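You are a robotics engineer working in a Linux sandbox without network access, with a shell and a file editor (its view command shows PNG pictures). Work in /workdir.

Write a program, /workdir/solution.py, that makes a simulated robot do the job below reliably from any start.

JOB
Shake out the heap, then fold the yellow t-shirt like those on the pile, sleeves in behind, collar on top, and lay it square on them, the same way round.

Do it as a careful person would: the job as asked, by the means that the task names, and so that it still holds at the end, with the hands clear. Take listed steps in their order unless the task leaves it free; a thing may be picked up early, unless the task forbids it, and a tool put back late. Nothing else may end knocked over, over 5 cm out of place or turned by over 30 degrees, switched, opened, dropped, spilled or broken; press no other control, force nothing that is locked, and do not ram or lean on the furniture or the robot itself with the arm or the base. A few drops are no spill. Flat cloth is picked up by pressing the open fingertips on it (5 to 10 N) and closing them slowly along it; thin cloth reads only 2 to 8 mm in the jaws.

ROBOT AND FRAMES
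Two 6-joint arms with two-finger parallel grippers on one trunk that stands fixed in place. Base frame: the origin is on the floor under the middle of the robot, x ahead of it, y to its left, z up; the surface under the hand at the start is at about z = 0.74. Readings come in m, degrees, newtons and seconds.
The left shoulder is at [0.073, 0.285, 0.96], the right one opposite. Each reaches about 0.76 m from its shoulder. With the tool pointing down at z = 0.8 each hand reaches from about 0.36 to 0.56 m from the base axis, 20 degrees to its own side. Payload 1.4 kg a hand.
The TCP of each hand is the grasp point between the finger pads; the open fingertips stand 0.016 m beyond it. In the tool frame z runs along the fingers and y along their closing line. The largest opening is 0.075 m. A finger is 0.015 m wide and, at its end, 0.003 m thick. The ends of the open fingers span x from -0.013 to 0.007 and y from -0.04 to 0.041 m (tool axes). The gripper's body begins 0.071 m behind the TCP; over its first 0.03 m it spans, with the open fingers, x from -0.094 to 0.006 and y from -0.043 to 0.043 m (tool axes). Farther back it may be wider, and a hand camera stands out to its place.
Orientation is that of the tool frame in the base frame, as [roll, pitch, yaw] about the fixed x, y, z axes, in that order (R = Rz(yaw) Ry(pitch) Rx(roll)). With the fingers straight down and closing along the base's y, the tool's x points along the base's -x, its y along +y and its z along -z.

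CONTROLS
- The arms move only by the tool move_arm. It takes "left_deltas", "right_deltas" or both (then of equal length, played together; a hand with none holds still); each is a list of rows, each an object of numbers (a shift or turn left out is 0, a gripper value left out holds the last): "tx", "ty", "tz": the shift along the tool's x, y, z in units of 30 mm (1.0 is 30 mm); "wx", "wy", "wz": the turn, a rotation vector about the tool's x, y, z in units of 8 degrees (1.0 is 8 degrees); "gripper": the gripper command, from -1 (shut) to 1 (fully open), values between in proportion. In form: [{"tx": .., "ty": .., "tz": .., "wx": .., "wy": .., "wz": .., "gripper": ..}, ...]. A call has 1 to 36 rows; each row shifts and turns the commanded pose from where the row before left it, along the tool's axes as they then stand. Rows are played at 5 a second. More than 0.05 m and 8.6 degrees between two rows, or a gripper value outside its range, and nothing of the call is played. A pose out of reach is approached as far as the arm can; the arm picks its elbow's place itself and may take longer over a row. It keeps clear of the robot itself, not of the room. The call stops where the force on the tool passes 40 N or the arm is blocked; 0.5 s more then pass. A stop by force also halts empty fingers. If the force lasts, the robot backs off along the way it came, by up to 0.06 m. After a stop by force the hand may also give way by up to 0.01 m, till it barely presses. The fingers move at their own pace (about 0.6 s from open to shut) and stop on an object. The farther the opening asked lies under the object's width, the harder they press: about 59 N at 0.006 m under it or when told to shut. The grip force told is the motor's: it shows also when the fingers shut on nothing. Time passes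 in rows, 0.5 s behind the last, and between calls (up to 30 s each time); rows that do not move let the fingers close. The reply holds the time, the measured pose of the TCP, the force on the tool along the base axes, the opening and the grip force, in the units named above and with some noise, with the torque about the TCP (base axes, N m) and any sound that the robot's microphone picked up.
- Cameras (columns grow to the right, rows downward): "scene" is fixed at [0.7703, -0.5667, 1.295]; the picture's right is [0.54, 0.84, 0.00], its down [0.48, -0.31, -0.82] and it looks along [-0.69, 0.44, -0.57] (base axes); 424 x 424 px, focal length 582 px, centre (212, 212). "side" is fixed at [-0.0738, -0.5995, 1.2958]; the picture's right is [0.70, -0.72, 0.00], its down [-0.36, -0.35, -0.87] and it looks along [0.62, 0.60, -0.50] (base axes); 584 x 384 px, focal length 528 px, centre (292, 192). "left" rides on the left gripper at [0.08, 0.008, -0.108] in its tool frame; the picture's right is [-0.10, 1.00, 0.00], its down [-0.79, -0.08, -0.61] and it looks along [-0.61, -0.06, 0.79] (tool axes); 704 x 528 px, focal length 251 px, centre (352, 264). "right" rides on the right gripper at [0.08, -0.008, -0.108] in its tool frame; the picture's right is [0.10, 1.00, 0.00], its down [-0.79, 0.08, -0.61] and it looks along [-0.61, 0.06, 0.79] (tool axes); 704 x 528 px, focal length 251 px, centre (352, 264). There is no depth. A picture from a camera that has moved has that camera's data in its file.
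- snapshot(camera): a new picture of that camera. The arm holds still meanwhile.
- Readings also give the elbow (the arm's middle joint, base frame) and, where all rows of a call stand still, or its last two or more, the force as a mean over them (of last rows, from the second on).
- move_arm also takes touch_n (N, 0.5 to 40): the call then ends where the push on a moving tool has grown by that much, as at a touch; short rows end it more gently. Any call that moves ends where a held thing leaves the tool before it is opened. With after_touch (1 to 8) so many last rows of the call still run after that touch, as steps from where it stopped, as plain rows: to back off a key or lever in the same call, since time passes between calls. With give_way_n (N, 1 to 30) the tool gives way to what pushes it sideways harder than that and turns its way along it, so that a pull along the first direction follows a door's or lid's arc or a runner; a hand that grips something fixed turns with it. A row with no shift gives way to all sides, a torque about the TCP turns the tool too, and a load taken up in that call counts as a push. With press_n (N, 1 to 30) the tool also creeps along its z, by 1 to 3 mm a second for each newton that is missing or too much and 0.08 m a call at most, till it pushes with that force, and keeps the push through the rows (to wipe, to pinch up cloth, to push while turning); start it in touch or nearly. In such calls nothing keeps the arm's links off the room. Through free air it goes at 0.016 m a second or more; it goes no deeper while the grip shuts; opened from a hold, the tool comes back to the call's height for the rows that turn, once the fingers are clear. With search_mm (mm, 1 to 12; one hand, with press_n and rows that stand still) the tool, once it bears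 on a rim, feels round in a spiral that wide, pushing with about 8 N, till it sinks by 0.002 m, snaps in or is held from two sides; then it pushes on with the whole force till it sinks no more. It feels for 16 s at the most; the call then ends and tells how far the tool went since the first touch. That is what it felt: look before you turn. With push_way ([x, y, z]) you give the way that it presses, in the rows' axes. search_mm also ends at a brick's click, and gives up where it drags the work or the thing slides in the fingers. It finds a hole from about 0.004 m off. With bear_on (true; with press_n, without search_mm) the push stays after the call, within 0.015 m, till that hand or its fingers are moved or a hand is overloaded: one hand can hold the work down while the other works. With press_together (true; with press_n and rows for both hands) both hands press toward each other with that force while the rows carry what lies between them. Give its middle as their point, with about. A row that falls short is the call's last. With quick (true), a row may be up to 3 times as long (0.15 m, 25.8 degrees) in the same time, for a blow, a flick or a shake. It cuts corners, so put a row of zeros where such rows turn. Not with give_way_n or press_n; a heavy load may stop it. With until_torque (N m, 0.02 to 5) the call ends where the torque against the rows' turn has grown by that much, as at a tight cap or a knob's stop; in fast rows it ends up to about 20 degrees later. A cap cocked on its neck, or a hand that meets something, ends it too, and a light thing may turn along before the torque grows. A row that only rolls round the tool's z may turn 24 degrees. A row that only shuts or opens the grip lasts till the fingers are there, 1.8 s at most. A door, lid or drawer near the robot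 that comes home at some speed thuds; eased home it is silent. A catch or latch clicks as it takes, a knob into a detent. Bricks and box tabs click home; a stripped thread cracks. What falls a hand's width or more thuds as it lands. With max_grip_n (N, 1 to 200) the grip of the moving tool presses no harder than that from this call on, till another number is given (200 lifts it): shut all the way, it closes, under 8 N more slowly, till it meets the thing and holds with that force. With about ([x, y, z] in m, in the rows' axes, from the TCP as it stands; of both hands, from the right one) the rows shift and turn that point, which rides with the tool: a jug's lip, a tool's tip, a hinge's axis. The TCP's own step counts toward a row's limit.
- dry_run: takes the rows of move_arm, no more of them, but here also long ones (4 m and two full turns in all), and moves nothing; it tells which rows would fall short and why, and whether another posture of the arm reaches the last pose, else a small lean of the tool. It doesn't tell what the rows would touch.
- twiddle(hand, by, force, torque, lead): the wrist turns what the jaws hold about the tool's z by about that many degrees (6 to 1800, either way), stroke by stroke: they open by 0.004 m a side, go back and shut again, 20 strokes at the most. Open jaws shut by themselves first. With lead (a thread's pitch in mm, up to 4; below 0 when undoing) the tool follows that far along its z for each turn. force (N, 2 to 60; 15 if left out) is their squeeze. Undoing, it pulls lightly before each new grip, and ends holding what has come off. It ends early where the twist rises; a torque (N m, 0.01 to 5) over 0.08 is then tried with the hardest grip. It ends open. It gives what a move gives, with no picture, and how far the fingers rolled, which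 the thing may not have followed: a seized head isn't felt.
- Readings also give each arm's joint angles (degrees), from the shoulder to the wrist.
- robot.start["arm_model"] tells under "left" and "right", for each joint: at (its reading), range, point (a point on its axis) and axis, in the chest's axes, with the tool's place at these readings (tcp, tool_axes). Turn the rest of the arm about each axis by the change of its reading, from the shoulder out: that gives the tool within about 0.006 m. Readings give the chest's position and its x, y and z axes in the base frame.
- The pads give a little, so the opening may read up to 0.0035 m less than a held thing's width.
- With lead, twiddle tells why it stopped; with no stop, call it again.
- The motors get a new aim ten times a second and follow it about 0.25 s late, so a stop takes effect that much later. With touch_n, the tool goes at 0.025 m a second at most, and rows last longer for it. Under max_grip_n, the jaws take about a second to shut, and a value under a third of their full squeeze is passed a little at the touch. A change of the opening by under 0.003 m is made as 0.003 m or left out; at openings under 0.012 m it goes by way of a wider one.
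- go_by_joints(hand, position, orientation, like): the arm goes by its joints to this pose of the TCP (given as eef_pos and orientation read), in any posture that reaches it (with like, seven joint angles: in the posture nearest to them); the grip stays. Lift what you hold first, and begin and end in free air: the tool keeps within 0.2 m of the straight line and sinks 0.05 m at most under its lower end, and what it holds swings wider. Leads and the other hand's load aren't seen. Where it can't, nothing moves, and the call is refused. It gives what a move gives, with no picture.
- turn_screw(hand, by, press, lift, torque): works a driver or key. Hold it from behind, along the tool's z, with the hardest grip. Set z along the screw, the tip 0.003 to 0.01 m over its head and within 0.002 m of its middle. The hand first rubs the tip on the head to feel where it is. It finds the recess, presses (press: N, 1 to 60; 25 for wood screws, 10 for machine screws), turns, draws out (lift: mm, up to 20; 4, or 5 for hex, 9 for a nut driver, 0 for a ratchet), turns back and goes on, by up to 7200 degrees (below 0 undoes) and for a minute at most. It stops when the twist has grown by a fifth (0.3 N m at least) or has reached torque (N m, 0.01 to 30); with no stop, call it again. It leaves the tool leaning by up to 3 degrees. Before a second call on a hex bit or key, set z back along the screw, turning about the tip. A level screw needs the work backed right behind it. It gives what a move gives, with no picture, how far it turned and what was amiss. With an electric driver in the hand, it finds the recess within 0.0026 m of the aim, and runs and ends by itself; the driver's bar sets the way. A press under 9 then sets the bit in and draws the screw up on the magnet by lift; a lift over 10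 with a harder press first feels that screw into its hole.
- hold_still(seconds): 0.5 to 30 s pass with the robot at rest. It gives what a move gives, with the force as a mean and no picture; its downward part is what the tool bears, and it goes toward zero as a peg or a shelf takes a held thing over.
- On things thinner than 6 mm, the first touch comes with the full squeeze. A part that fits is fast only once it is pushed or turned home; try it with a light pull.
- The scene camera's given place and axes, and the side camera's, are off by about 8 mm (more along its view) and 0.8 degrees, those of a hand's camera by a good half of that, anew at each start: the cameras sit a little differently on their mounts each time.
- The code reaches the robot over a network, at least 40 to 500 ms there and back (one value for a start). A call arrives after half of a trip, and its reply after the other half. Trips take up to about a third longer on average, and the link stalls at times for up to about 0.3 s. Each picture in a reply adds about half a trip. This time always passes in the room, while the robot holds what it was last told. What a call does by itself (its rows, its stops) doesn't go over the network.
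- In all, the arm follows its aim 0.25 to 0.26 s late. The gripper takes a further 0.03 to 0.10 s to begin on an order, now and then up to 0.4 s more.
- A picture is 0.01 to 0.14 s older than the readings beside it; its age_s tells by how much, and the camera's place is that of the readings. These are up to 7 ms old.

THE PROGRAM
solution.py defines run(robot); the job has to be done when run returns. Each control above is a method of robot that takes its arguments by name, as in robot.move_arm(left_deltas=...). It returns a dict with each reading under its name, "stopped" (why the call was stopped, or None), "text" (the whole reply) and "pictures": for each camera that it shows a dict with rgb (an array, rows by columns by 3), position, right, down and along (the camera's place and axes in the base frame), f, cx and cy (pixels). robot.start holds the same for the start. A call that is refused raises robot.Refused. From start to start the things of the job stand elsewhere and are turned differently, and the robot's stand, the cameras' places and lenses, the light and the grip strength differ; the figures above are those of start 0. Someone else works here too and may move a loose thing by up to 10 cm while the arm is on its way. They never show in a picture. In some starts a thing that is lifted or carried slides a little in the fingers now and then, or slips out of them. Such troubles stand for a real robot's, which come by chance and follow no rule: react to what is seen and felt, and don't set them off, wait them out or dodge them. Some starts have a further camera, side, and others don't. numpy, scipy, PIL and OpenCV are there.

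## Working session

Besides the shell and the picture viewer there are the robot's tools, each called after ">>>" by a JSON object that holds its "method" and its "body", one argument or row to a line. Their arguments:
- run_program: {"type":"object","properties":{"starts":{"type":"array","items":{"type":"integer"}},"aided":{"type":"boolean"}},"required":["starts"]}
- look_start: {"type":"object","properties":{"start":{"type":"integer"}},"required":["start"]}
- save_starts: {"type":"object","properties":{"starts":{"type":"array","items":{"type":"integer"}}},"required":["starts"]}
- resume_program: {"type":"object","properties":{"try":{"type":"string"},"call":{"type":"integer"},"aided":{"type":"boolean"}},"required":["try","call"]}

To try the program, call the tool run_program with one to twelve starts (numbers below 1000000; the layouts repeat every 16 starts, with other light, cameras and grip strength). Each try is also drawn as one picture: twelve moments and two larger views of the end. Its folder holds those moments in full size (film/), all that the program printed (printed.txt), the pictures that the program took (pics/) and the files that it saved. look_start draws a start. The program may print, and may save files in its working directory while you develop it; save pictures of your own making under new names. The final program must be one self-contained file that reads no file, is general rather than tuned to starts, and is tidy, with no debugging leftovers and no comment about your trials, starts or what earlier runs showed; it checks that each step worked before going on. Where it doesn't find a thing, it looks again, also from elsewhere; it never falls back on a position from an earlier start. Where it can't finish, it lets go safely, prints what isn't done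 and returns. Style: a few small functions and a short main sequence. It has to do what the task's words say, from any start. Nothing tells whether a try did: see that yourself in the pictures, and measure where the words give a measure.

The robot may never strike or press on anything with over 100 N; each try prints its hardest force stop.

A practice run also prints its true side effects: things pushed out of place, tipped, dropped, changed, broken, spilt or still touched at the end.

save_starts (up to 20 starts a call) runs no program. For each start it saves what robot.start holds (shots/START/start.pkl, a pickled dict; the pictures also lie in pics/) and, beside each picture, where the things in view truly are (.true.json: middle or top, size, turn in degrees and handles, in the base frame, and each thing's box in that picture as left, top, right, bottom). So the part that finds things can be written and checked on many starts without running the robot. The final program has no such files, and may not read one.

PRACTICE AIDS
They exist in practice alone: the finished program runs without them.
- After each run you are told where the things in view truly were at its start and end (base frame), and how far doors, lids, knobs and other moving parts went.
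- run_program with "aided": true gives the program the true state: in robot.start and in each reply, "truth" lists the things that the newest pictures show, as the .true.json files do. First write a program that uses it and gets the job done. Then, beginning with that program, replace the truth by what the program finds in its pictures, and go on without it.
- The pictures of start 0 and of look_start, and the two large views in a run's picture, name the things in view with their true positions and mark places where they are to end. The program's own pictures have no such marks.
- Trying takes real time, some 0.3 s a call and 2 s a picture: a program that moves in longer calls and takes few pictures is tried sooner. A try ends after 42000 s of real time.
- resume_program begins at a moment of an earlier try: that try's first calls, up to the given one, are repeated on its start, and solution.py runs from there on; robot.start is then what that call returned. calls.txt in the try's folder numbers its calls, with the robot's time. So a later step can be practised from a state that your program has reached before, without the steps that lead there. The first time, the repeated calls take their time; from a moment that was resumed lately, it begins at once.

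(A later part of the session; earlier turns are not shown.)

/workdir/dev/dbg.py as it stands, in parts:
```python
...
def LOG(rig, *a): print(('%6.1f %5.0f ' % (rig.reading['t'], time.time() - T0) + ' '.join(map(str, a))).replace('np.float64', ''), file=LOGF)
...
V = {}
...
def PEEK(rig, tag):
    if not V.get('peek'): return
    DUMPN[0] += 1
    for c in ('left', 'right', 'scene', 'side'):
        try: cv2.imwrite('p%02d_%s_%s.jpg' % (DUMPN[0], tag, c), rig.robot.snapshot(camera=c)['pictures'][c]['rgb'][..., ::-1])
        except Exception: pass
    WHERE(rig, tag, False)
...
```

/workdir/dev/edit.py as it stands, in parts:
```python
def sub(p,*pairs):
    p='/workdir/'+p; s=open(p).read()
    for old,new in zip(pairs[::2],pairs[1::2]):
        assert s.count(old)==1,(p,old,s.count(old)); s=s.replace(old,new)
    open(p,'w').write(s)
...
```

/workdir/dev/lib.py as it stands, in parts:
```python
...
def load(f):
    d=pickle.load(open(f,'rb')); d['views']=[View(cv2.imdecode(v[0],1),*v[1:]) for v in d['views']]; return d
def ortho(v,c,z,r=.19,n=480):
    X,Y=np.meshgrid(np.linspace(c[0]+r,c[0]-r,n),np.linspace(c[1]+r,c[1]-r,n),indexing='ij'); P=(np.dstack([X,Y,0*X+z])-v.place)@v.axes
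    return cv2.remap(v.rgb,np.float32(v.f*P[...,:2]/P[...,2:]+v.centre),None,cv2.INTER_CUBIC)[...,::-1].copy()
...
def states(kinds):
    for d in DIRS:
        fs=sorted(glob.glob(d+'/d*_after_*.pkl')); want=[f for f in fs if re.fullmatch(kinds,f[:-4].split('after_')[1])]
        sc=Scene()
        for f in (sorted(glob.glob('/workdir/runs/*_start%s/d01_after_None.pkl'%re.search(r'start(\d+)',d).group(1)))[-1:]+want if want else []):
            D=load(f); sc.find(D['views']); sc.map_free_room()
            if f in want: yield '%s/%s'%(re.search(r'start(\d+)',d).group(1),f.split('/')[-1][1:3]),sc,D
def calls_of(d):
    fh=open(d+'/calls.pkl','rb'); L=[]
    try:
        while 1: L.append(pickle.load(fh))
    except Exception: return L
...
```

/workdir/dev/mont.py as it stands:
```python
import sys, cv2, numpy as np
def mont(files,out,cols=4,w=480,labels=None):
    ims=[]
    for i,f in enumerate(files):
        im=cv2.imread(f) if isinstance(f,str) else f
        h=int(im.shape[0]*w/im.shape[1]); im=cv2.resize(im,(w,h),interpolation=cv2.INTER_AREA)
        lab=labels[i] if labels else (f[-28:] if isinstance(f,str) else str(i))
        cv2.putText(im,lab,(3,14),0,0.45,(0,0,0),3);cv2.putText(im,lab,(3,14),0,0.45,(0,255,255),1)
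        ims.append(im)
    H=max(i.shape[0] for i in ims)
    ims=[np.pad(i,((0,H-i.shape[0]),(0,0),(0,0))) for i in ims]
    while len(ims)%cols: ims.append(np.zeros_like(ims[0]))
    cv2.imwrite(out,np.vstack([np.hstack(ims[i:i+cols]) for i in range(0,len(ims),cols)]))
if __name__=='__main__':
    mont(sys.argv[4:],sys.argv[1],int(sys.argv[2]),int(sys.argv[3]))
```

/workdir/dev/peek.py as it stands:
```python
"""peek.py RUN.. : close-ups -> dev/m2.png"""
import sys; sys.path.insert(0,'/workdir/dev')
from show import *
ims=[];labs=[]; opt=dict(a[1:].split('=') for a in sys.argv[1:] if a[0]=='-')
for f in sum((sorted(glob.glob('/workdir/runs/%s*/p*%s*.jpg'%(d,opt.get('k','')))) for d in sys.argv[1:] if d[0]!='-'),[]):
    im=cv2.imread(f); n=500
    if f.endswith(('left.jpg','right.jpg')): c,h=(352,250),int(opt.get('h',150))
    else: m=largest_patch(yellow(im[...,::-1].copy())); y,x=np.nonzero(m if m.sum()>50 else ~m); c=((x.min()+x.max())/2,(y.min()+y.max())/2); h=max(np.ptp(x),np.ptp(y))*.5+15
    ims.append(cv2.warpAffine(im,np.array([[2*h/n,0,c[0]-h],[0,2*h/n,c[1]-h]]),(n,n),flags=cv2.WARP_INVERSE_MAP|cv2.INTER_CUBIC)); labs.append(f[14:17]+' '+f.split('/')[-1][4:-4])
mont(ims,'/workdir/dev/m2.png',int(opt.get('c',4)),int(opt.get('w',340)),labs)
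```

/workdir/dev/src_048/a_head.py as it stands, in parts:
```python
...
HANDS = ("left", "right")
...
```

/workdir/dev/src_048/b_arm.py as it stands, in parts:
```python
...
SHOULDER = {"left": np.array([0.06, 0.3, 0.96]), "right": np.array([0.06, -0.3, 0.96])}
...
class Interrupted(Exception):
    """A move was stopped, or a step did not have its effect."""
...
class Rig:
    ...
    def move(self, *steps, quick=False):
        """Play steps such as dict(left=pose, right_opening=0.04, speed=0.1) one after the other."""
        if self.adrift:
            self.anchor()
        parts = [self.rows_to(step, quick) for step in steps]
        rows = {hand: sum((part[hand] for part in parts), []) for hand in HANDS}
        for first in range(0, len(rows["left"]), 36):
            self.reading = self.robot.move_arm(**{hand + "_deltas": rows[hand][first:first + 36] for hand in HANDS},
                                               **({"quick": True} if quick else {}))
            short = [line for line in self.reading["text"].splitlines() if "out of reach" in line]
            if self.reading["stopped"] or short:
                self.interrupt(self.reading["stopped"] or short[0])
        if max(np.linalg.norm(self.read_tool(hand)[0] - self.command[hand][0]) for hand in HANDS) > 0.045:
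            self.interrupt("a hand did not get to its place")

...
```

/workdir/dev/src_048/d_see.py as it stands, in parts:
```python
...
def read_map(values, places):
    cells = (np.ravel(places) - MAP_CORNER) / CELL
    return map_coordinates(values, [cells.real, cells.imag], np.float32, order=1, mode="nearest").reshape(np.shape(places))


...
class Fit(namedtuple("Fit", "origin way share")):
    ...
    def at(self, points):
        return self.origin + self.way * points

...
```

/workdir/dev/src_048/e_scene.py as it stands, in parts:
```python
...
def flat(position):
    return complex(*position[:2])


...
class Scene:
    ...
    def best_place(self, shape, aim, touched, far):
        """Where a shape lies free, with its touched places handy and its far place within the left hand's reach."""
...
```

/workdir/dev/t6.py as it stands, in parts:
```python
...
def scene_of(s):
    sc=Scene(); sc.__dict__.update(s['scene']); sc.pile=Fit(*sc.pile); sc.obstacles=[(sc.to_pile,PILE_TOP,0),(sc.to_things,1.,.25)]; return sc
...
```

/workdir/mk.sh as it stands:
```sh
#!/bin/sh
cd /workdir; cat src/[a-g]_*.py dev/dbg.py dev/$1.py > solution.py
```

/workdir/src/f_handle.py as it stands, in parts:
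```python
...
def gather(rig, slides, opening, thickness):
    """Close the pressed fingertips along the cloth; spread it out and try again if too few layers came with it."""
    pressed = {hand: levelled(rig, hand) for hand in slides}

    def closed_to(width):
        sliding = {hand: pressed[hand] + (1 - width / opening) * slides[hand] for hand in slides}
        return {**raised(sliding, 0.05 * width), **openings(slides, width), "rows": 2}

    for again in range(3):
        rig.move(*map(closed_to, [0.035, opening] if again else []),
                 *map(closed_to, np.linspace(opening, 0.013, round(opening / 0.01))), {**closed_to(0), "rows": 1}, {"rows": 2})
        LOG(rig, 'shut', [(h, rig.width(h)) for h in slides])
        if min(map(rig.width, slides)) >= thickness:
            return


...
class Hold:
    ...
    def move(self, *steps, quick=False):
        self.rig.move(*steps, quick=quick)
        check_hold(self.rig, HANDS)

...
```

```bash
cd /workdir; python3 - <<'E'
exec(open('dev/edit.py').read())
sub('src/b_arm.py',"for hand in HANDS) > 0.045:","for hand in HANDS) > 0.06:")
E
printf 'dict(peek=1,give=.125,most=.035)\ndict(peek=1,skew=.014)\n' > dev/queue.txt; ./mk.sh exp11; grep -n "go_by\|hold_still" runs/048_start7[68]/calls.txt | cut -c1-150
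```

```text
runs/048_start76/calls.txt:137:137 351.6 s hold_still
runs/048_start76/calls.txt:235:235 581.8 s hold_still
runs/048_start76/calls.txt:236:236 582.6 s go_by_joints
runs/048_start76/calls.txt:237:237 583.4 s go_by_joints
runs/048_start76/calls.txt:342:342 861.9 s hold_still
runs/048_start78/calls.txt:121:121 323.5 s hold_still
runs/048_start78/calls.txt:165:165 438.9 s hold_still
runs/048_start78/calls.txt:166:166 439.8 s go_by_joints
runs/048_start78/calls.txt:167:167 440.7 s go_by_joints
runs/048_start78/calls.txt:335:335 878.4 s hold_still
```

>>> {"method": "resume_program", "body": {
  "try": "048_start78",
  "call": 111,
  "aided": true
}}

```text
start 78: the program ran to its end; ended at 298 s after 14 calls; force stops 0; side effects: kid tee is still touched; picture: runs/052_start78/film.png
truly, at the start (base frame, m): yellow t-shirt middle [0.366, -0.355, 0.772], its own corners (two of the hem, then the upper outer ends) [[0.37, -0.434, 0.741], [0.362, -0.362, 0.741], [0.464, -0.305, 0.741], [0.289, -0.41, 0.741]], the middle of its top edge [0.388, -0.271, 0.745], 21% lying open; folded pink t-shirt middle [0.361, 0.026, 0.771], turned -105.0 degrees; folded blue t-shirt middle [0.371, 0.026, 0.75], turned -107.0 degrees
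truly, at the end (base frame, m): yellow t-shirt middle [0.435, -0.218, 0.751], its own corners (two of the hem, then the upper outer ends) [[0.256, -0.149, 0.742], [0.253, -0.2, 0.742], [0.494, -0.205, 0.744], [0.511, -0.265, 0.749]], the middle of its top edge [0.6, -0.262, 0.745], 39% lying open; folded pink t-shirt middle [0.361, 0.026, 0.771], turned -105.0 degrees; folded blue t-shirt middle [0.371, 0.026, 0.75], turned -107.0 degrees; leaflet middle [0.774, -0.088, 0.873], turned -90.0 degrees; mini blender base middle [0.589, -0.603, 0.782], turned -90.0 degrees
Interrupted('stopped in row 14 (right hand): the held thing left the tool; the commanded pose is now the measured one')
```

```bash
cd /workdir; d=$(ls -d runs/*_start78 | tail -1); echo $d; cat $d/log.txt; cd dev; python3 peek.py $(basename $d | cut -c1-3) -w=400
```

```text
runs/052_start78
 279.5    20 {'peek': 1, 'give': 0.125, 'most': 0.035}
 279.5    20 d01_after_start call 8 open 0.46 own [[0.224, -0.153, 0.742], [0.232, -0.195, 0.742], [0.52, -0.206, 0.743], [0.536, -0.269, 0.749]] neck [0.626, -0.267, 0.742] top 0.77
 279.5    20 area 0.065 whole 0.38 -11 near 0.49 -5 far 0.87 -9 top 0.42 -38 other 0.56 94 stray 0.016
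 288.6    35 pressed {'left': ((11.5), 1.3, [0.43, -0.166, 0.74, 22.086, -22.926, -44.031]), 'right': ((9.8), 5.8, [0.413, -0.271, 0.74, -0.017, 39.598, 90.026])}
 289.5    42 level {'left': ((-0.3), 8.1), 'right': ((0.7), 8.8)}
 296.1   167 Traceback (most recent call last):
  File "solution.py", line 1273, in run
    try: main(rig)
         ~~~~^^^^^
  File "solution.py", line 1267, in main
    step[0](rig, scene, V.get('failed', 0), *step[1:]); done.append(step[0])
    ~~~~~~~^^^^^^^^^^^^^^^^^^^^^^^^^^^^^^^^^^^^^^^^^^^
  File "solution.py", line 1040, in fold_onto_pile
    hold = take(rig, scene, middle + aside, middle - aside, closing=strip.way, turning=pile.way / strip.way,
                opening=opening, lean=32, thickness=0.0058)
  File "solution.py", line 841, in take
    pinch(rig, scene, {"left": left, "right": right}, **manner)
    ~~~~~^^^^^^^^^^^^^^^^^^^^^^^^^^^^^^^^^^^^^^^^^^^^^^^^^^^^^^
  File "solution.py", line 757, in pinch
    gather(rig, {hand: shut[hand] - poses[hand] for hand in places}, opening, thickness)
    ~~~~~~^^^^^^^^^^^^^^^^^^^^^^^^^^^^^^^^^^^^^^^^^^^^^^^^^^^^^^^^^^^^^^^^^^^^^^^^^^^^^^
  File "solution.py", line 734, in gather
    rig.move(*map(closed_to, [0.035, opening] if again else []),
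    ~~~~~~~~^^^^^^^^^^^^^^^^^^^^^^^^^^^^^^^^^^^^^^^^^^^^^^^^^^^^
             *map(closed_to, np.linspace(opening, 0.013, round(opening / 0.01))), {**closed_to(0), "rows": 1}, {"rows": 2})
             ^^^^^^^^^^^^^^^^^^^^^^^^^^^^^^^^^^^^^^^^^^^^^^^^^^^^^^^^^^^^^^^^^^^^^^^^^^^^^^^^^^^^^^^^^^^^^^^^^^^^^^^^^^^^^^
  File "solution.py", line 197, in move
    self.interrupt(self.reading["stopped"] or short[0])
    ~~~~~~~~~~~~~~^^^^^^^^^^^^^^^^^^^^^^^^^^^^^^^^^^^^^
  File "solution.py", line 153, in interrupt
    raise Interrupted(reason)
<run_path>.Interrupted: stopped in row 14 (right hand): the held thing left the tool; the commanded pose is now the measured one

Traceback (most recent call last):
  File "/workdir/dev/peek.py", line 10, in <module>
    mont(ims,'/workdir/dev/m2.png',int(opt.get('c',4)),int(opt.get('w',340)),labs)
    ~~~~^^^^^^^^^^^^^^^^^^^^^^^^^^^^^^^^^^^^^^^^^^^^^^^^^^^^^^^^^^^^^^^^^^^^^^^^^^
  File "/workdir/dev/mont.py", line 10, in mont
    H=max(i.shape[0] for i in ims)
ValueError: max() iterable argument is empty
```

```bash
cd /workdir; python3 - <<'E'
import sys; sys.argv=['x']; sys.path.insert(0,'dev')
from lib import *
for c in calls_of('runs/052_start78')[-6:]:
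    print(c[0],c[1],c[3]['t'],c[3]['left_gripper_width'],c[3]['right_gripper_width'],c[3]['left_gripper_force'],c[3]['right_gripper_force'],c[3]['left_wrist_force'],c[3]['right_wrist_force'])
    if c[0]==11: print(c[3]['text'][:600]); print([round((r['gripper']+1)*37.5) for r in c[2]['left_deltas']])
E
grep -h "left the tool" runs/04[3-7]*/log.txt | cut -c1-150; ls runs/052_start78/film
```

```text
9 move_arm 288.6 0.072 0.072 0.0 0.4 [-0.6, 0.7, 1.3] [-0.3, -0.5, 5.8]
10 move_arm 289.5 0.072 0.072 0.1 0.2 [1.4, 1.3, 8.1] [-0.5, -0.6, 8.8]
11 move_arm 294.9 0.0117 0.0114 0.2 2.0 [1.1, -0.7, 0.2] [0.2, 0.1, 0.7]
t: 294.9
left_eef_pos: [0.4334, -0.1692, 0.7649]
left_orientation: [176.1, 34.0, 79.6]
left_wrist_force: [1.1, -0.7, 0.2]
left_wrist_torque: [-0.04, 0.04, -0.01]
left_gripper_width: 0.0117
left_gripper_force: 0.2
left_joint angles: [47.9, 74.3, 0.0, 38.0, 42.2, 66.3, -45.9]
left_elbow: [0.244, 0.097, 1.0309]
right_eef_pos: [0.4116, -0.2764, 0.7586]
right_orientation: [178.0, 41.2, -102.1]
right_wrist_force: [0.2, 0.1, 0.7]
right_wrist_torque: [0.02, 0.01, 0.03]
right_gripper_width: 0.0114
right_gripper_force: 2.0
right_joint angles: [-8.8, 36.1, 0.0, 115.4, 28.2, 48.7, -87.4]
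right_elbow: [0.2
[73, 73, 68, 63, 58, 53, 48, 43, 38, 33, 28, 23, 18, 13, 0, 0, 0]
12 hold_still 296.1 0.0117 0.0114 0.2 1.7 [0.2, -0.5, 0.0] [-0.3, -0.2, -0.1]
13 go_by_joints 297.0 0.0117 0.0114 0.2 2.2 [0.3, 1.0, 0.2] [0.4, -0.2, 0.9]
14 go_by_joints 297.9 0.0117 0.0114 0.4 2.0 [0.8, -0.2, 0.5] [0.5, -0.1, 0.4]
  48.7   255 INTERRUPTED Interrupted('stopped in row 8 (right hand): the held thing left the tool; the commanded pose is now the measured one')
 259.1  2544 INTERRUPTED Interrupted('stopped in row 4 (left hand): the held thing left the tool; the commanded pose is now the measured one')
 291.1  2767 INTERRUPTED Interrupted('stopped in row 7 (left hand): the held thing left the tool; the commanded pose is now the measured one')
 520.0  5467 INTERRUPTED Interrupted('stopped in row 8 (right hand): the held thing left the tool; the commanded pose is now the measured one')
 947.6  9707 INTERRUPTED Interrupted('stopped in row 8 (right hand): the held thing left the tool; the commanded pose is now the measured one')
00_253s.png
01_253s.png
02_272s.png
03_272s.png
04_272s.png
05_272s.png
06_289s.png
07_289s.png
08_289s.png
09_289s.png
10_298s.png
11_298s.png
```

View /workdir/runs/052_start78/film.png

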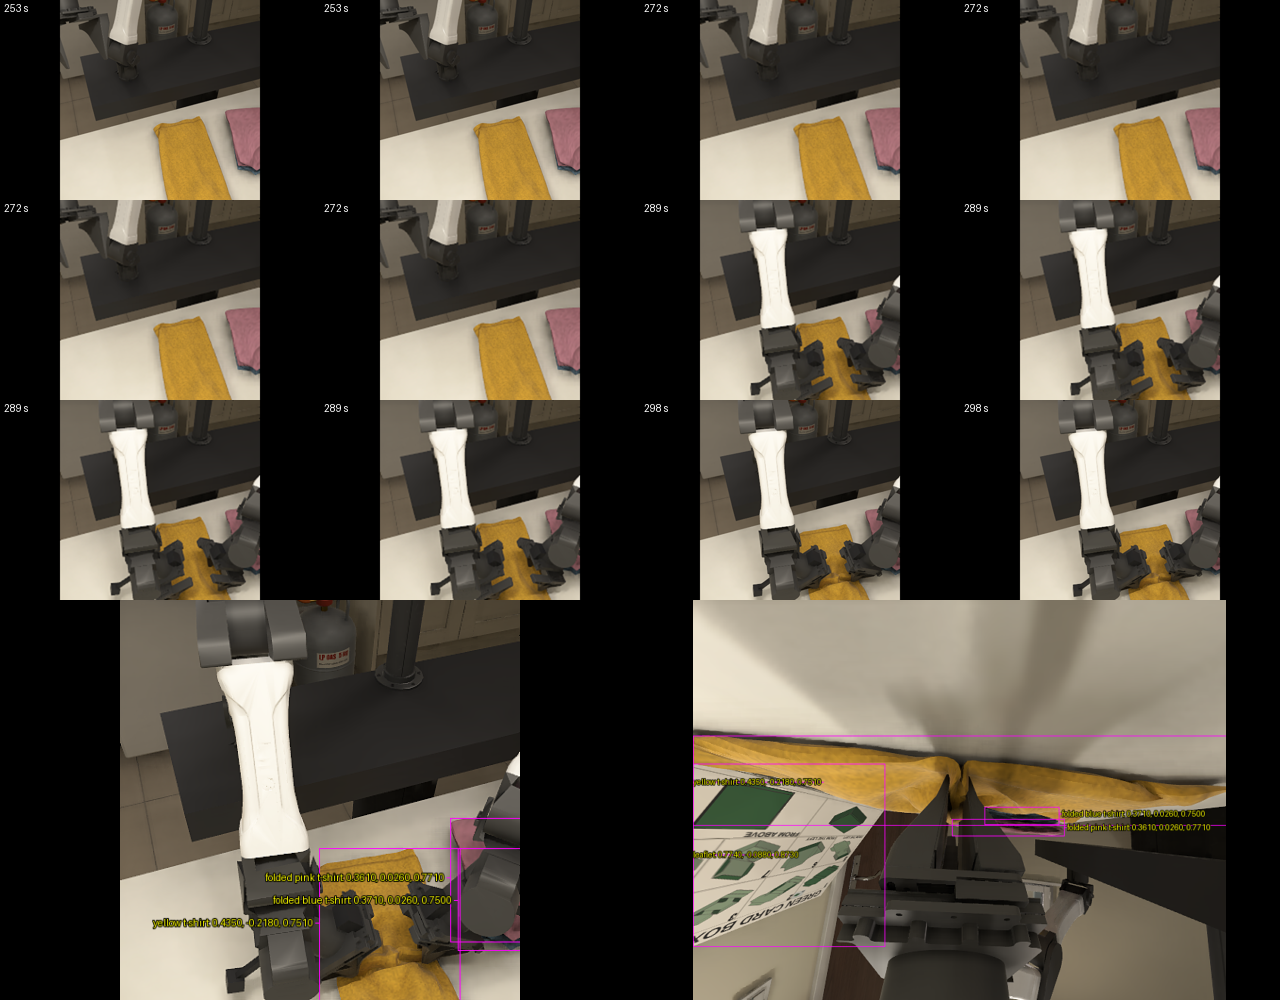

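```bash
cd /workdir; python3 - <<'E'
exec(open('dev/edit.py').read())
sub('src/b_arm.py',"        raise Interrupted(reason)\n","        raise (Empty if \"left the tool\" in reason else Interrupted)(reason)\n")
sub('src/f_handle.py',"""    for again in range(3):
        rig.move(*map(closed_to, [0.035, opening] if again else []),
                 *map(closed_to, np.linspace(opening, 0.013, round(opening / 0.01))), {**closed_to(0), "rows": 1}, {"rows": 2})
""","""    widths, shut = list(np.linspace(opening, 0.013, round(opening / 0.01))), [{**closed_to(0), "rows": 1}, {"rows": 2}]
    for spreading in ([], [0.035, opening], [0.035, opening]):
        try:
            rig.move(*map(closed_to, spreading + widths), *shut)
        except Empty:   # loose folds that settle between the closing fingers end the call early
            LOG(rig, 'settled')
            rig.move(*shut)
""")
E
printf 'dict(peek=1,give=.125,most=.035)\ndict(peek=1)\ndict(peek=1,skew=.014)\n' > dev/queue.txt; ./mk.sh exp11
```

```text
(no output)
```

>>> {"method": "resume_program", "body": {
  "try": "048_start78",
  "call": 111,
  "aided": true
}}

```text
start 78: the program ran to its end; ended at 365 s after 40 calls; force stops 0; side effects: none; picture: runs/053_start78/film.png
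truly, at the start (base frame, m): yellow t-shirt middle [0.366, -0.355, 0.772], its own corners (two of the hem, then the upper outer ends) [[0.37, -0.434, 0.741], [0.362, -0.362, 0.741], [0.464, -0.305, 0.741], [0.289, -0.41, 0.741]], the middle of its top edge [0.388, -0.271, 0.745], 21% lying open; folded pink t-shirt middle [0.361, 0.026, 0.771], turned -105.0 degrees; folded blue t-shirt middle [0.371, 0.026, 0.75], turned -107.0 degrees
truly, at the end (base frame, m): yellow t-shirt middle [0.349, 0.025, 0.797], its own corners (two of the hem, then the upper outer ends) [[0.449, 0.097, 0.782], [0.43, -0.019, 0.787], [0.376, 0.045, 0.789], [0.376, -0.033, 0.802]], the middle of its top edge [0.445, -0.04, 0.784], 28% lying open; folded pink t-shirt middle [0.361, 0.026, 0.771], turned -105.0 degrees; folded blue t-shirt middle [0.371, 0.026, 0.75], turned -107.0 degrees
```

```bash
cd /workdir; d=$(ls -d runs/*_start78 | tail -1); echo $d; cat $d/log.txt; cd dev; python3 peek.py $(basename $d | cut -c1-3) -w=400
```

```text
runs/053_start78
 279.4    22 {'peek': 1, 'give': 0.125, 'most': 0.035}
 279.4    22 d01_after_start call 8 open 0.46 own [[0.224, -0.153, 0.742], [0.232, -0.195, 0.742], [0.52, -0.206, 0.743], [0.536, -0.269, 0.749]] neck [0.626, -0.267, 0.742] top 0.77
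 279.4    22 area 0.064 whole 0.39 -12 near 0.49 -5 far 0.87 -9 top 0.42 -35 other 0.56 94 stray 0.018
 288.4    46 pressed {'left': ((11.3), 1.1, [0.431, -0.166, 0.74, 22.388, -22.654, -43.344]), 'right': ((9.8), 5.9, [0.414, -0.272, 0.74, 0.254, 39.165, 89.598])}
 289.4    61 level {'left': ((-0.6), 10.0), 'right': ((0.5), 8.9)}
 300.7   263 shut [('left', 0.0045), ('right', 0.0066)]
 313.8   410 shut [('left', 0.0039), ('right', 0.0063)]
 330.7   654 shut [('left', 0.0042), ('right', 0.0063)]
 331.6   692 where pinched span 98 dz 5 neck (177,-50,0) own (-170,53,-2) (-170,-12,-2) (75,13,0) (87,-49,2)
 335.3   739 where lifted span 110 dz -2 neck (23,-47,-181) own (-4,53,-174) (-26,-19,-176) (-33,20,-116) (0,-61,-101)
 340.9   808 where halfhang span 111 dz 0 neck (23,-49,-182) own (-1,73,-172) (-23,-21,-176) (-31,20,-116) (0,-58,-106)
 346.3   879 where laid span 109 dz 2 neck (178,-45,-14) own (148,90,-19) (159,-27,-14) (91,21,-12) (109,-54,0)
 364.4   924 d06_after_pile call 40 open 0.28 own [[0.449, 0.097, 0.782], [0.43, -0.019, 0.787], [0.376, 0.045, 0.789], [0.376, -0.033, 0.802]] neck [0.445, -0.04, 0.784] top 0.82
 364.4   924 pile stray 0.035 uncovered 0.0001 neck 0.056 out 0.014 (-0.01-0.036j) [-0.003  0.013 -0.003  0.01 ]
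 364.4   924 more
```

View /workdir/dev/m2.png

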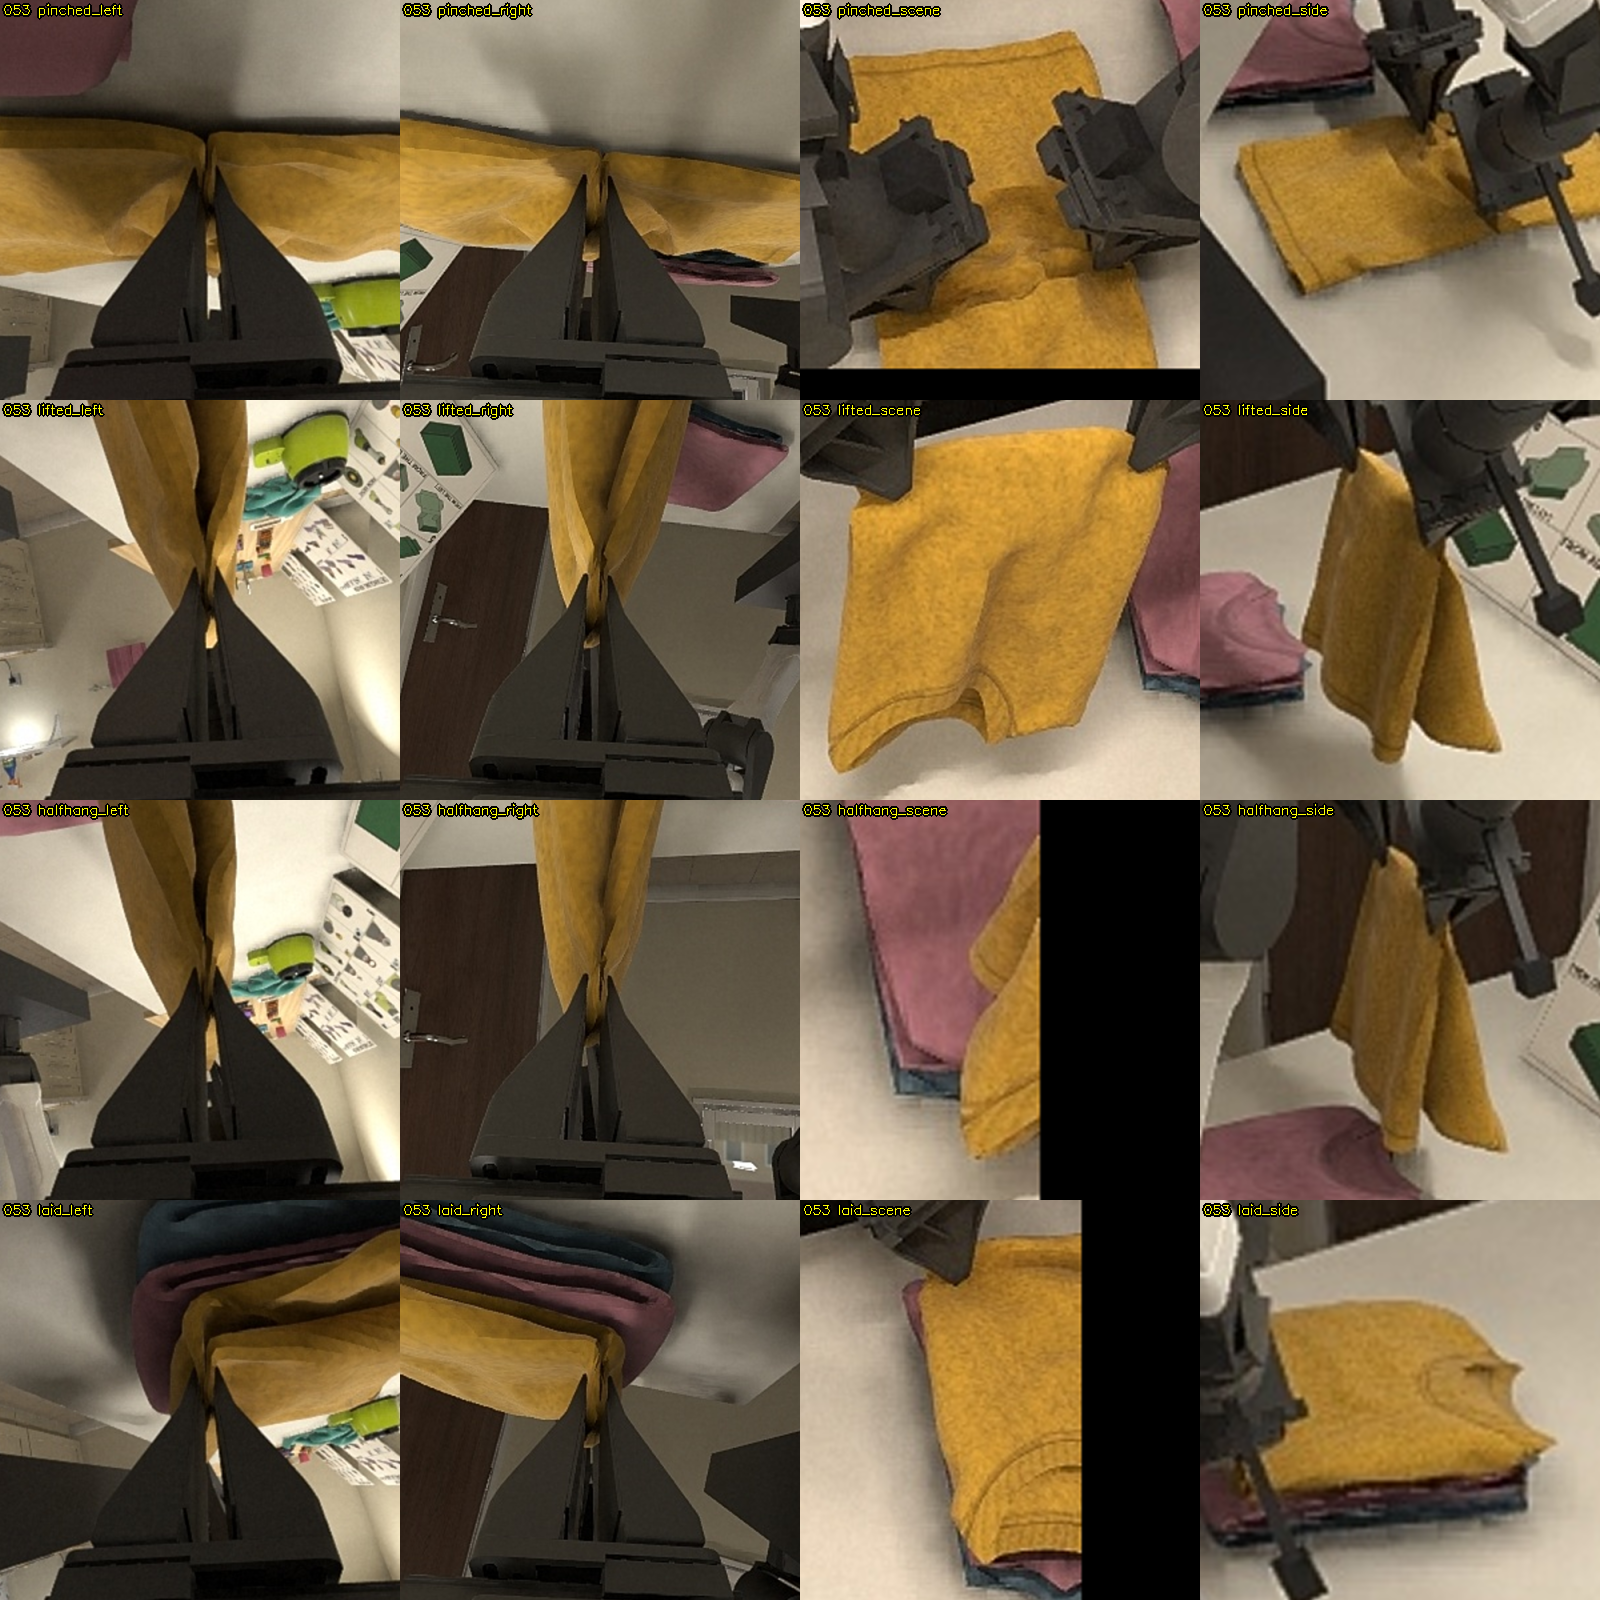

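```bash
cd /workdir; python3 - <<'E'
exec(open('dev/edit.py').read())
sub('src/g_job.py',"thickness=0.0058)","thickness=V.get('thick', 0.0058))")
sub('dev/dbg.py',"    for c in ('left', 'right', 'scene', 'side'):\n        try: cv2.imwrite('p%02d","    for c in ('left', 'right', 'scene', 'side') if tag in V.get('tags', (tag,)) else ('right',):\n        try: cv2.imwrite('p%02d")
E
printf 'dict(peek=1,thick=0,tags=("pinched","lifted"))\n' > dev/queue.txt; ./mk.sh exp11
```

```text
(no output)
```

>>> {"method": "resume_program", "body": {
  "try": "048_start78",
  "call": 111,
  "aided": true
}}

```text
start 78: the program ran to its end; ended at 333 s after 32 calls; force stops 0; side effects: none; picture: runs/054_start78/film.png
truly, at the start (base frame, m): yellow t-shirt middle [0.366, -0.355, 0.772], its own corners (two of the hem, then the upper outer ends) [[0.37, -0.434, 0.741], [0.362, -0.362, 0.741], [0.464, -0.305, 0.741], [0.289, -0.41, 0.741]], the middle of its top edge [0.388, -0.271, 0.745], 21% lying open; folded pink t-shirt middle [0.361, 0.026, 0.771], turned -105.0 degrees; folded blue t-shirt middle [0.371, 0.026, 0.75], turned -107.0 degrees
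truly, at the end (base frame, m): yellow t-shirt middle [0.352, 0.03, 0.797], its own corners (two of the hem, then the upper outer ends) [[0.447, 0.056, 0.783], [0.431, -0.03, 0.787], [0.368, 0.057, 0.798], [0.385, -0.024, 0.808]], the middle of its top edge [0.458, -0.022, 0.783], 27% lying open; folded pink t-shirt middle [0.361, 0.026, 0.771], turned -105.0 degrees; folded blue t-shirt middle [0.371, 0.026, 0.75], turned -107.0 degrees
```

```bash
cd /workdir; d=$(ls -d runs/*_start78 | tail -1); echo $d; cat $d/log.txt; cd dev; python3 peek.py $(basename $d | cut -c1-3) -w=400 -k=ed_
```

```text
runs/054_start78
 279.6    21 {'peek': 1, 'thick': 0, 'tags': ('pinched', 'lifted')}
 279.6    21 d01_after_start call 8 open 0.46 own [[0.224, -0.153, 0.742], [0.232, -0.195, 0.742], [0.52, -0.206, 0.743], [0.536, -0.269, 0.749]] neck [0.626, -0.267, 0.742] top 0.77
 279.6    21 area 0.065 whole 0.37 -11 near 0.49 -5 far 0.87 -9 top 0.41 -39 other 0.56 94 stray 0.016
 288.9    37 pressed {'left': ((11.3), 1.8, [0.431, -0.168, 0.74, 22.687, -22.367, -42.604]), 'right': ((9.8), 5.2, [0.414, -0.273, 0.74, -0.135, 39.608, 90.212])}
 289.8    46 level {'left': ((-0.1), 6.3), 'right': ((0.4), 6.4)}
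 300.1   183 shut [('left', 0.0045), ('right', 0.0066)]
 301.0   213 where pinched span 99 dz 0 neck (181,-26,1) own (-171,42,0) (-165,-10,0) (70,22,1) (92,-37,6)
 304.5   257 where lifted span 107 dz -2 neck (34,-41,-180) own (-22,32,-178) (-7,-27,-179) (-20,29,-96) (6,-55,-94)
 310.3   315 where halfhang span 109 dz -2 neck (32,-38,-180) own (-19,40,-174) (-9,-29,-178) (-18,31,-94) (3,-53,-96)
 314.9   380 where laid span 108 dz 1 neck (184,-27,-18) own (157,45,-17) (160,-41,-12) (80,28,-4) (113,-46,7)
 332.3   436 d06_after_pile call 32 open 0.27 own [[0.447, 0.056, 0.783], [0.431, -0.03, 0.787], [0.368, 0.057, 0.798], [0.385, -0.024, 0.808]] neck [0.458, -0.022, 0.783] top 0.819
 332.3   436 pile stray 0.022 uncovered 0.0000 neck 0.073 out 0.008 (0.002-0.022j) [-0.001  0.001 -0.004 -0.004]
 332.3   436 more
```

```bash
cd /workdir; printf 'dict(peek=1,thick=0,skew=.012,tags=("lifted",))\n' > dev/queue.txt; ./mk.sh exp11
cat > dev/place.py <<'E'
from t6 import *
S=pickle.load(open('strips.pkl','rb'))
def show(sc,p):
    mid=p.at(.195); rim=p.at(np.array([.41+.06j,.41-.06j,.39+.08j,.39-.08j])); side=p.at(np.linspace(-.03,.39,10)+.083j)
    return '%3d (%.2f,%.2f) r %.3f leaf %3d pile %3d'%(np.round(np.angle(p.way,deg=1)),mid.real,mid.imag,abs(p.at(.195+.053j)-flat(SHOULDER['left'])),1e3*read_map(sc.to_things,rim).min(),1e3*read_map(sc.to_pile,side).min())
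if __name__=='__main__':
  for s in sorted(S,key=lambda s:int(s['name'][:2])%16):
    sc=scene_of(s); sh=[-0.03 + 0.09j, -0.03 - 0.09j, 0.4 - 0.09j, 0.4 + 0.09j]
    a=sc.best_place(sh,-10,{"left": [0.09j, 0.18 + 0.09j], "right": [0.36 + 0.09j, 0.18 - 0.09j]}, -0.1j)
    b=sc.best_place(sh,0,{"left": [0.09j, 0.195 + 0.01j], "right": [0.36 + 0.09j, 0.18 - 0.09j]}, -0.1j)
    print('%2d'%(int(s['name'][:2])%16),s['name'],'%3d %3d'%(1e3*s['c0'],1e3*(s['c1']-s['c0'])),show(sc,a),'|',show(sc,b))
E
cd dev; python3 place.py
```

```text
 0 64/10  -8 -15 -10 (0.43,-0.23) r 0.614 leaf  39 pile  79 |   0 (0.42,-0.20) r 0.571 leaf  56 pile  59
 0 80/08   2 -13 -10 (0.45,-0.23) r 0.627 leaf  27 pile  73 |   0 (0.44,-0.18) r 0.568 leaf  32 pile  38
 1 65/21  -1  -4   0 (0.42,-0.19) r 0.563 leaf  15 pile 137 |   0 (0.42,-0.19) r 0.563 leaf  15 pile 137
 1 81/05   1  -7   0 (0.42,-0.13) r 0.518 leaf  10 pile  79 |   0 (0.42,-0.13) r 0.518 leaf  10 pile  79
 2 66/06 -10  -4  -5 (0.42,-0.26) r 0.625 leaf  12 pile  59 |   0 (0.42,-0.21) r 0.579 leaf  27 pile  22
 2 82/08  -6   3  -5 (0.42,-0.25) r 0.617 leaf   6 pile  44 |   0 (0.42,-0.21) r 0.579 leaf  22 pile  18
 3 67/07  -1   5 -10 (0.43,-0.23) r 0.614 leaf   7 pile 108 |   0 (0.42,-0.20) r 0.571 leaf  27 pile  79
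 3 83/10  10  -2 -10 (0.43,-0.23) r 0.614 leaf  29 pile 102 |   0 (0.42,-0.20) r 0.571 leaf  48 pile  73
 4 52/06  -3   0 -10 (0.43,-0.22) r 0.606 leaf   1 pile  47 |   0 (0.42,-0.20) r 0.571 leaf  26 pile  27
 4 84/06   5  -5 -10 (0.43,-0.25) r 0.630 leaf  11 pile  77 |   0 (0.42,-0.20) r 0.571 leaf  30 pile  27
 5 53/21 -12  13   0 (0.42,-0.22) r 0.587 leaf  12 pile 122 |   0 (0.42,-0.20) r 0.571 leaf   4 pile 103
 5 69/18  -7   1   0 (0.42,-0.24) r 0.603 leaf  16 pile 142 |   0 (0.42,-0.20) r 0.571 leaf  -4 pile 103
 5 85/16  -1 -26 -10 (0.43,-0.26) r 0.638 leaf  14 pile 135 |   0 (0.42,-0.20) r 0.571 leaf  -8 pile 103
 5 85/26  -1 -16 -10 (0.43,-0.26) r 0.638 leaf  14 pile 135 |   0 (0.42,-0.20) r 0.571 leaf  -8 pile 103
 6 54/06   4  -1  -5 (0.42,-0.22) r 0.593 leaf  14 pile 115 |   0 (0.42,-0.20) r 0.571 leaf  29 pile  97
 6 70/06  -1  -1  -5 (0.42,-0.22) r 0.593 leaf  16 pile 115 |   0 (0.42,-0.20) r 0.571 leaf  32 pile  97
 6 86/06  -8  -5  -5 (0.42,-0.23) r 0.601 leaf  10 pile 127 |   0 (0.42,-0.20) r 0.571 leaf  20 pile  99
 7 55/07   5  -5  -5 (0.42,-0.27) r 0.633 leaf   9 pile 148 |   0 (0.42,-0.20) r 0.571 leaf   2 pile 101
 7 71/07  -9   9   0 (0.42,-0.28) r 0.635 leaf  10 pile 181 |   5 (0.41,-0.20) r 0.570 leaf -11 pile 122
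 7 87/06 -17   6 -10 (0.43,-0.26) r 0.638 leaf  10 pile 127 |   0 (0.42,-0.18) r 0.555 leaf  -4 pile  82
 8 56/18   0   4   0 (0.42,-0.20) r 0.571 leaf  10 pile  85 |   0 (0.42,-0.20) r 0.571 leaf  10 pile  85
 8 72/20   4   3   0 (0.42,-0.25) r 0.611 leaf  17 pile 137 |   0 (0.42,-0.20) r 0.571 leaf -12 pile  87
 9 73/09   1  -4   0 (0.42,-0.21) r 0.579 leaf  14 pile 161 |   0 (0.42,-0.20) r 0.571 leaf  13 pile 151
10 74/15   0 -23 -10 (0.43,-0.23) r 0.614 leaf  30 pile 105 |   0 (0.42,-0.20) r 0.571 leaf  22 pile  97
11 75/06   1 -16 -10 (0.43,-0.23) r 0.614 leaf  28 pile 115 |   0 (0.42,-0.20) r 0.571 leaf  34 pile  88
12 60/09  -5   0   0 (0.42,-0.23) r 0.595 leaf  12 pile 119 |   0 (0.42,-0.21) r 0.579 leaf   4 pile  99
12 76/05   0 -40  -5 (0.42,-0.27) r 0.633 leaf  16 pile 150 |   0 (0.42,-0.21) r 0.579 leaf -13 pile  97
12 76/15   3 -29 -10 (0.43,-0.24) r 0.622 leaf  31 pile 118 |   0 (0.42,-0.20) r 0.571 leaf   4 pile  87
13 77/07   1  -5  -5 (0.42,-0.22) r 0.593 leaf  12 pile 196 |   0 (0.42,-0.20) r 0.571 leaf  27 pile 196
14 78/05  -5 -28 -10 (0.43,-0.23) r 0.614 leaf  11 pile  58 |   0 (0.42,-0.20) r 0.571 leaf  34 pile  27
14 78/14   6 -21 -10 (0.43,-0.23) r 0.614 leaf  11 pile  57 |   0 (0.42,-0.20) r 0.571 leaf  36 pile  26
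15 79/14 -19 -18   0 (0.42,-0.27) r 0.627 leaf  10 pile 165 |   0 (0.42,-0.22) r 0.587 leaf -10 pile 116
15 79/34 -17 -38 -10 (0.43,-0.26) r 0.638 leaf  17 pile 149 |   0 (0.42,-0.21) r 0.579 leaf   2 pile 107
```

>>> {"method": "resume_program", "body": {
  "try": "048_start78",
  "call": 111,
  "aided": true
}}

```text
start 78: the program ran to its end; ended at 338 s after 29 calls; force stops 0; side effects: none; picture: runs/055_start78/film.png
truly, at the start (base frame, m): yellow t-shirt middle [0.366, -0.355, 0.772], its own corners (two of the hem, then the upper outer ends) [[0.37, -0.434, 0.741], [0.362, -0.362, 0.741], [0.464, -0.305, 0.741], [0.289, -0.41, 0.741]], the middle of its top edge [0.388, -0.271, 0.745], 21% lying open; folded pink t-shirt middle [0.361, 0.026, 0.771], turned -105.0 degrees; folded blue t-shirt middle [0.371, 0.026, 0.75], turned -107.0 degrees
truly, at the end (base frame, m): yellow t-shirt middle [0.352, 0.029, 0.799], its own corners (two of the hem, then the upper outer ends) [[0.449, 0.072, 0.792], [0.397, -0.026, 0.79], [0.395, 0.017, 0.789], [0.399, -0.009, 0.807]], the middle of its top edge [0.468, 0.005, 0.783], 27% lying open; folded pink t-shirt middle [0.361, 0.026, 0.771], turned -105.0 degrees; folded blue t-shirt middle [0.371, 0.026, 0.75], turned -107.0 degrees
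```

```bash
cd /workdir; d=$(ls -d runs/*_start78 | tail -1); echo $d; tail -n +4 $d/log.txt
```

```text
runs/055_start78
 288.9    45 pressed {'left': ((11.4), 1.7, [0.438, -0.169, 0.74, 24.199, -20.839, -38.909]), 'right': ((9.8), 6.2, [0.409, -0.271, 0.74, 0.558, 39.599, 89.143])}
 289.8    56 level {'left': ((0.4), 6.0), 'right': ((0.3), 5.4)}
 305.5   316 shut [('left', 0.0051), ('right', 0.0066)]
 306.4   337 where pinched span 99 dz 1 neck (183,4,2) own (-180,18,0) (-164,-28,0) (66,31,0) (99,-22,7)
 309.3   389 where lifted span 106 dz -1 neck (20,1,-180) own (-27,37,-180) (-25,-32,-167) (-36,3,-136) (24,-17,-119)
 314.9   428 where halfhang span 106 dz 0 neck (20,1,-184) own (-19,55,-177) (-25,-35,-167) (-34,2,-136) (18,-19,-124)
 319.6   480 where laid span 102 dz -1 neck (189,0,-19) own (154,61,-9) (127,-45,-11) (115,-4,-13) (124,-29,4)
 337.2   523 d06_after_pile call 29 open 0.27 own [[0.449, 0.072, 0.792], [0.397, -0.026, 0.79], [0.395, 0.017, 0.789], [0.399, -0.009, 0.807]] neck [0.468, 0.005, 0.783] top 0.827
 337.2   523 pile stray 0.012 uncovered 0.0000 neck 0.081 out 0.006 (0.002+0.008j) [ 0.004  0.01  -0.007  0.   ]
 337.2   523 None
```

```bash
cd /workdir; cd dev; sed -i 's/"left": \[0.09j, 0.195 + 0.01j\]/"left": [0.09j, 0.18 + 0.1j, 0.195 + 0.025j]/' place.py; python3 place.py | cut -d'|' -f2 | paste - <(python3 place.py | cut -c1-18); python3 peek.py 055 -w=400 -k=lifted; cat > last.py <<'E'
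from lib import *
ims=[];labs=[]
for name,sc,D in states('pile|pat'):
    c=sc.pile.at(-0.108); ims+=[ortho(v,[c.real,c.imag],.795,.16) for v in D['views'][1:]]; labs+=[name]*2
mont(ims,'m1.png',4,400,labs)
E
python3 last.py 054 055
```

```text
   0 (0.42,-0.20) r 0.571 leaf  56 pile  59	 0 64/10  -8 -15 -
   0 (0.44,-0.20) r 0.583 leaf  30 pile  57	 0 80/08   2 -13 -
   0 (0.42,-0.19) r 0.563 leaf  15 pile 137	 1 65/21  -1  -4  
   0 (0.42,-0.13) r 0.518 leaf  10 pile  79	 1 81/05   1  -7  
   0 (0.42,-0.25) r 0.611 leaf  18 pile  57	 2 66/06 -10  -4  
 -10 (0.43,-0.22) r 0.606 leaf  -6 pile  18	 2 82/08  -6   3  
   0 (0.42,-0.20) r 0.571 leaf  27 pile  79	 3 67/07  -1   5 -
   0 (0.42,-0.20) r 0.571 leaf  48 pile  73	 3 83/10  10  -2 -
   0 (0.42,-0.22) r 0.587 leaf  29 pile  47	 4 52/06  -3   0 -
   0 (0.42,-0.22) r 0.587 leaf  30 pile  47	 4 84/06   5  -5 -
   0 (0.42,-0.22) r 0.587 leaf  12 pile 122	 5 53/21 -12  13  
   0 (0.42,-0.22) r 0.587 leaf   6 pile 122	 5 69/18  -7   1  
   0 (0.42,-0.22) r 0.587 leaf  -5 pile 122	 5 85/16  -1 -26 -
   0 (0.42,-0.22) r 0.587 leaf  -5 pile 122	 5 85/26  -1 -16 -
   0 (0.42,-0.20) r 0.571 leaf  29 pile  97	 6 54/06   4  -1  
   0 (0.42,-0.20) r 0.571 leaf  32 pile  97	 6 70/06  -1  -1  
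   0 (0.42,-0.20) r 0.571 leaf  20 pile  99	 6 86/06  -8  -5  
   0 (0.42,-0.22) r 0.587 leaf  10 pile 121	 7 55/07   5  -5  
   0 (0.42,-0.23) r 0.595 leaf -14 pile 131	 7 71/07  -9   9  
   0 (0.42,-0.21) r 0.579 leaf  -5 pile 112	 7 87/06 -17   6 -
   0 (0.42,-0.20) r 0.571 leaf  10 pile  85	 8 56/18   0   4  
   0 (0.42,-0.21) r 0.579 leaf  -5 pile  97	 8 72/20   4   3  
   0 (0.42,-0.21) r 0.579 leaf  14 pile 161	 9 73/09   1  -4  
   0 (0.42,-0.20) r 0.571 leaf  22 pile  97	10 74/15   0 -23 -
   0 (0.42,-0.21) r 0.579 leaf  31 pile  98	11 75/06   1 -16 -
   0 (0.42,-0.22) r 0.587 leaf   8 pile 109	12 60/09  -5   0  
   0 (0.42,-0.21) r 0.579 leaf -13 pile  97	12 76/05   0 -40  
   0 (0.42,-0.21) r 0.579 leaf   8 pile  97	12 76/15   3 -29 -
   0 (0.42,-0.20) r 0.571 leaf  27 pile 196	13 77/07   1  -5  
   0 (0.42,-0.22) r 0.587 leaf  34 pile  46	14 78/05  -5 -28 -
   5 (0.42,-0.22) r 0.592 leaf  31 pile  46	14 78/14   6 -21 -
   0 (0.42,-0.23) r 0.595 leaf  -5 pile 126	15 79/14 -19 -18  
   0 (0.42,-0.22) r 0.587 leaf   5 pile 117	15 79/34 -17 -38 -
```

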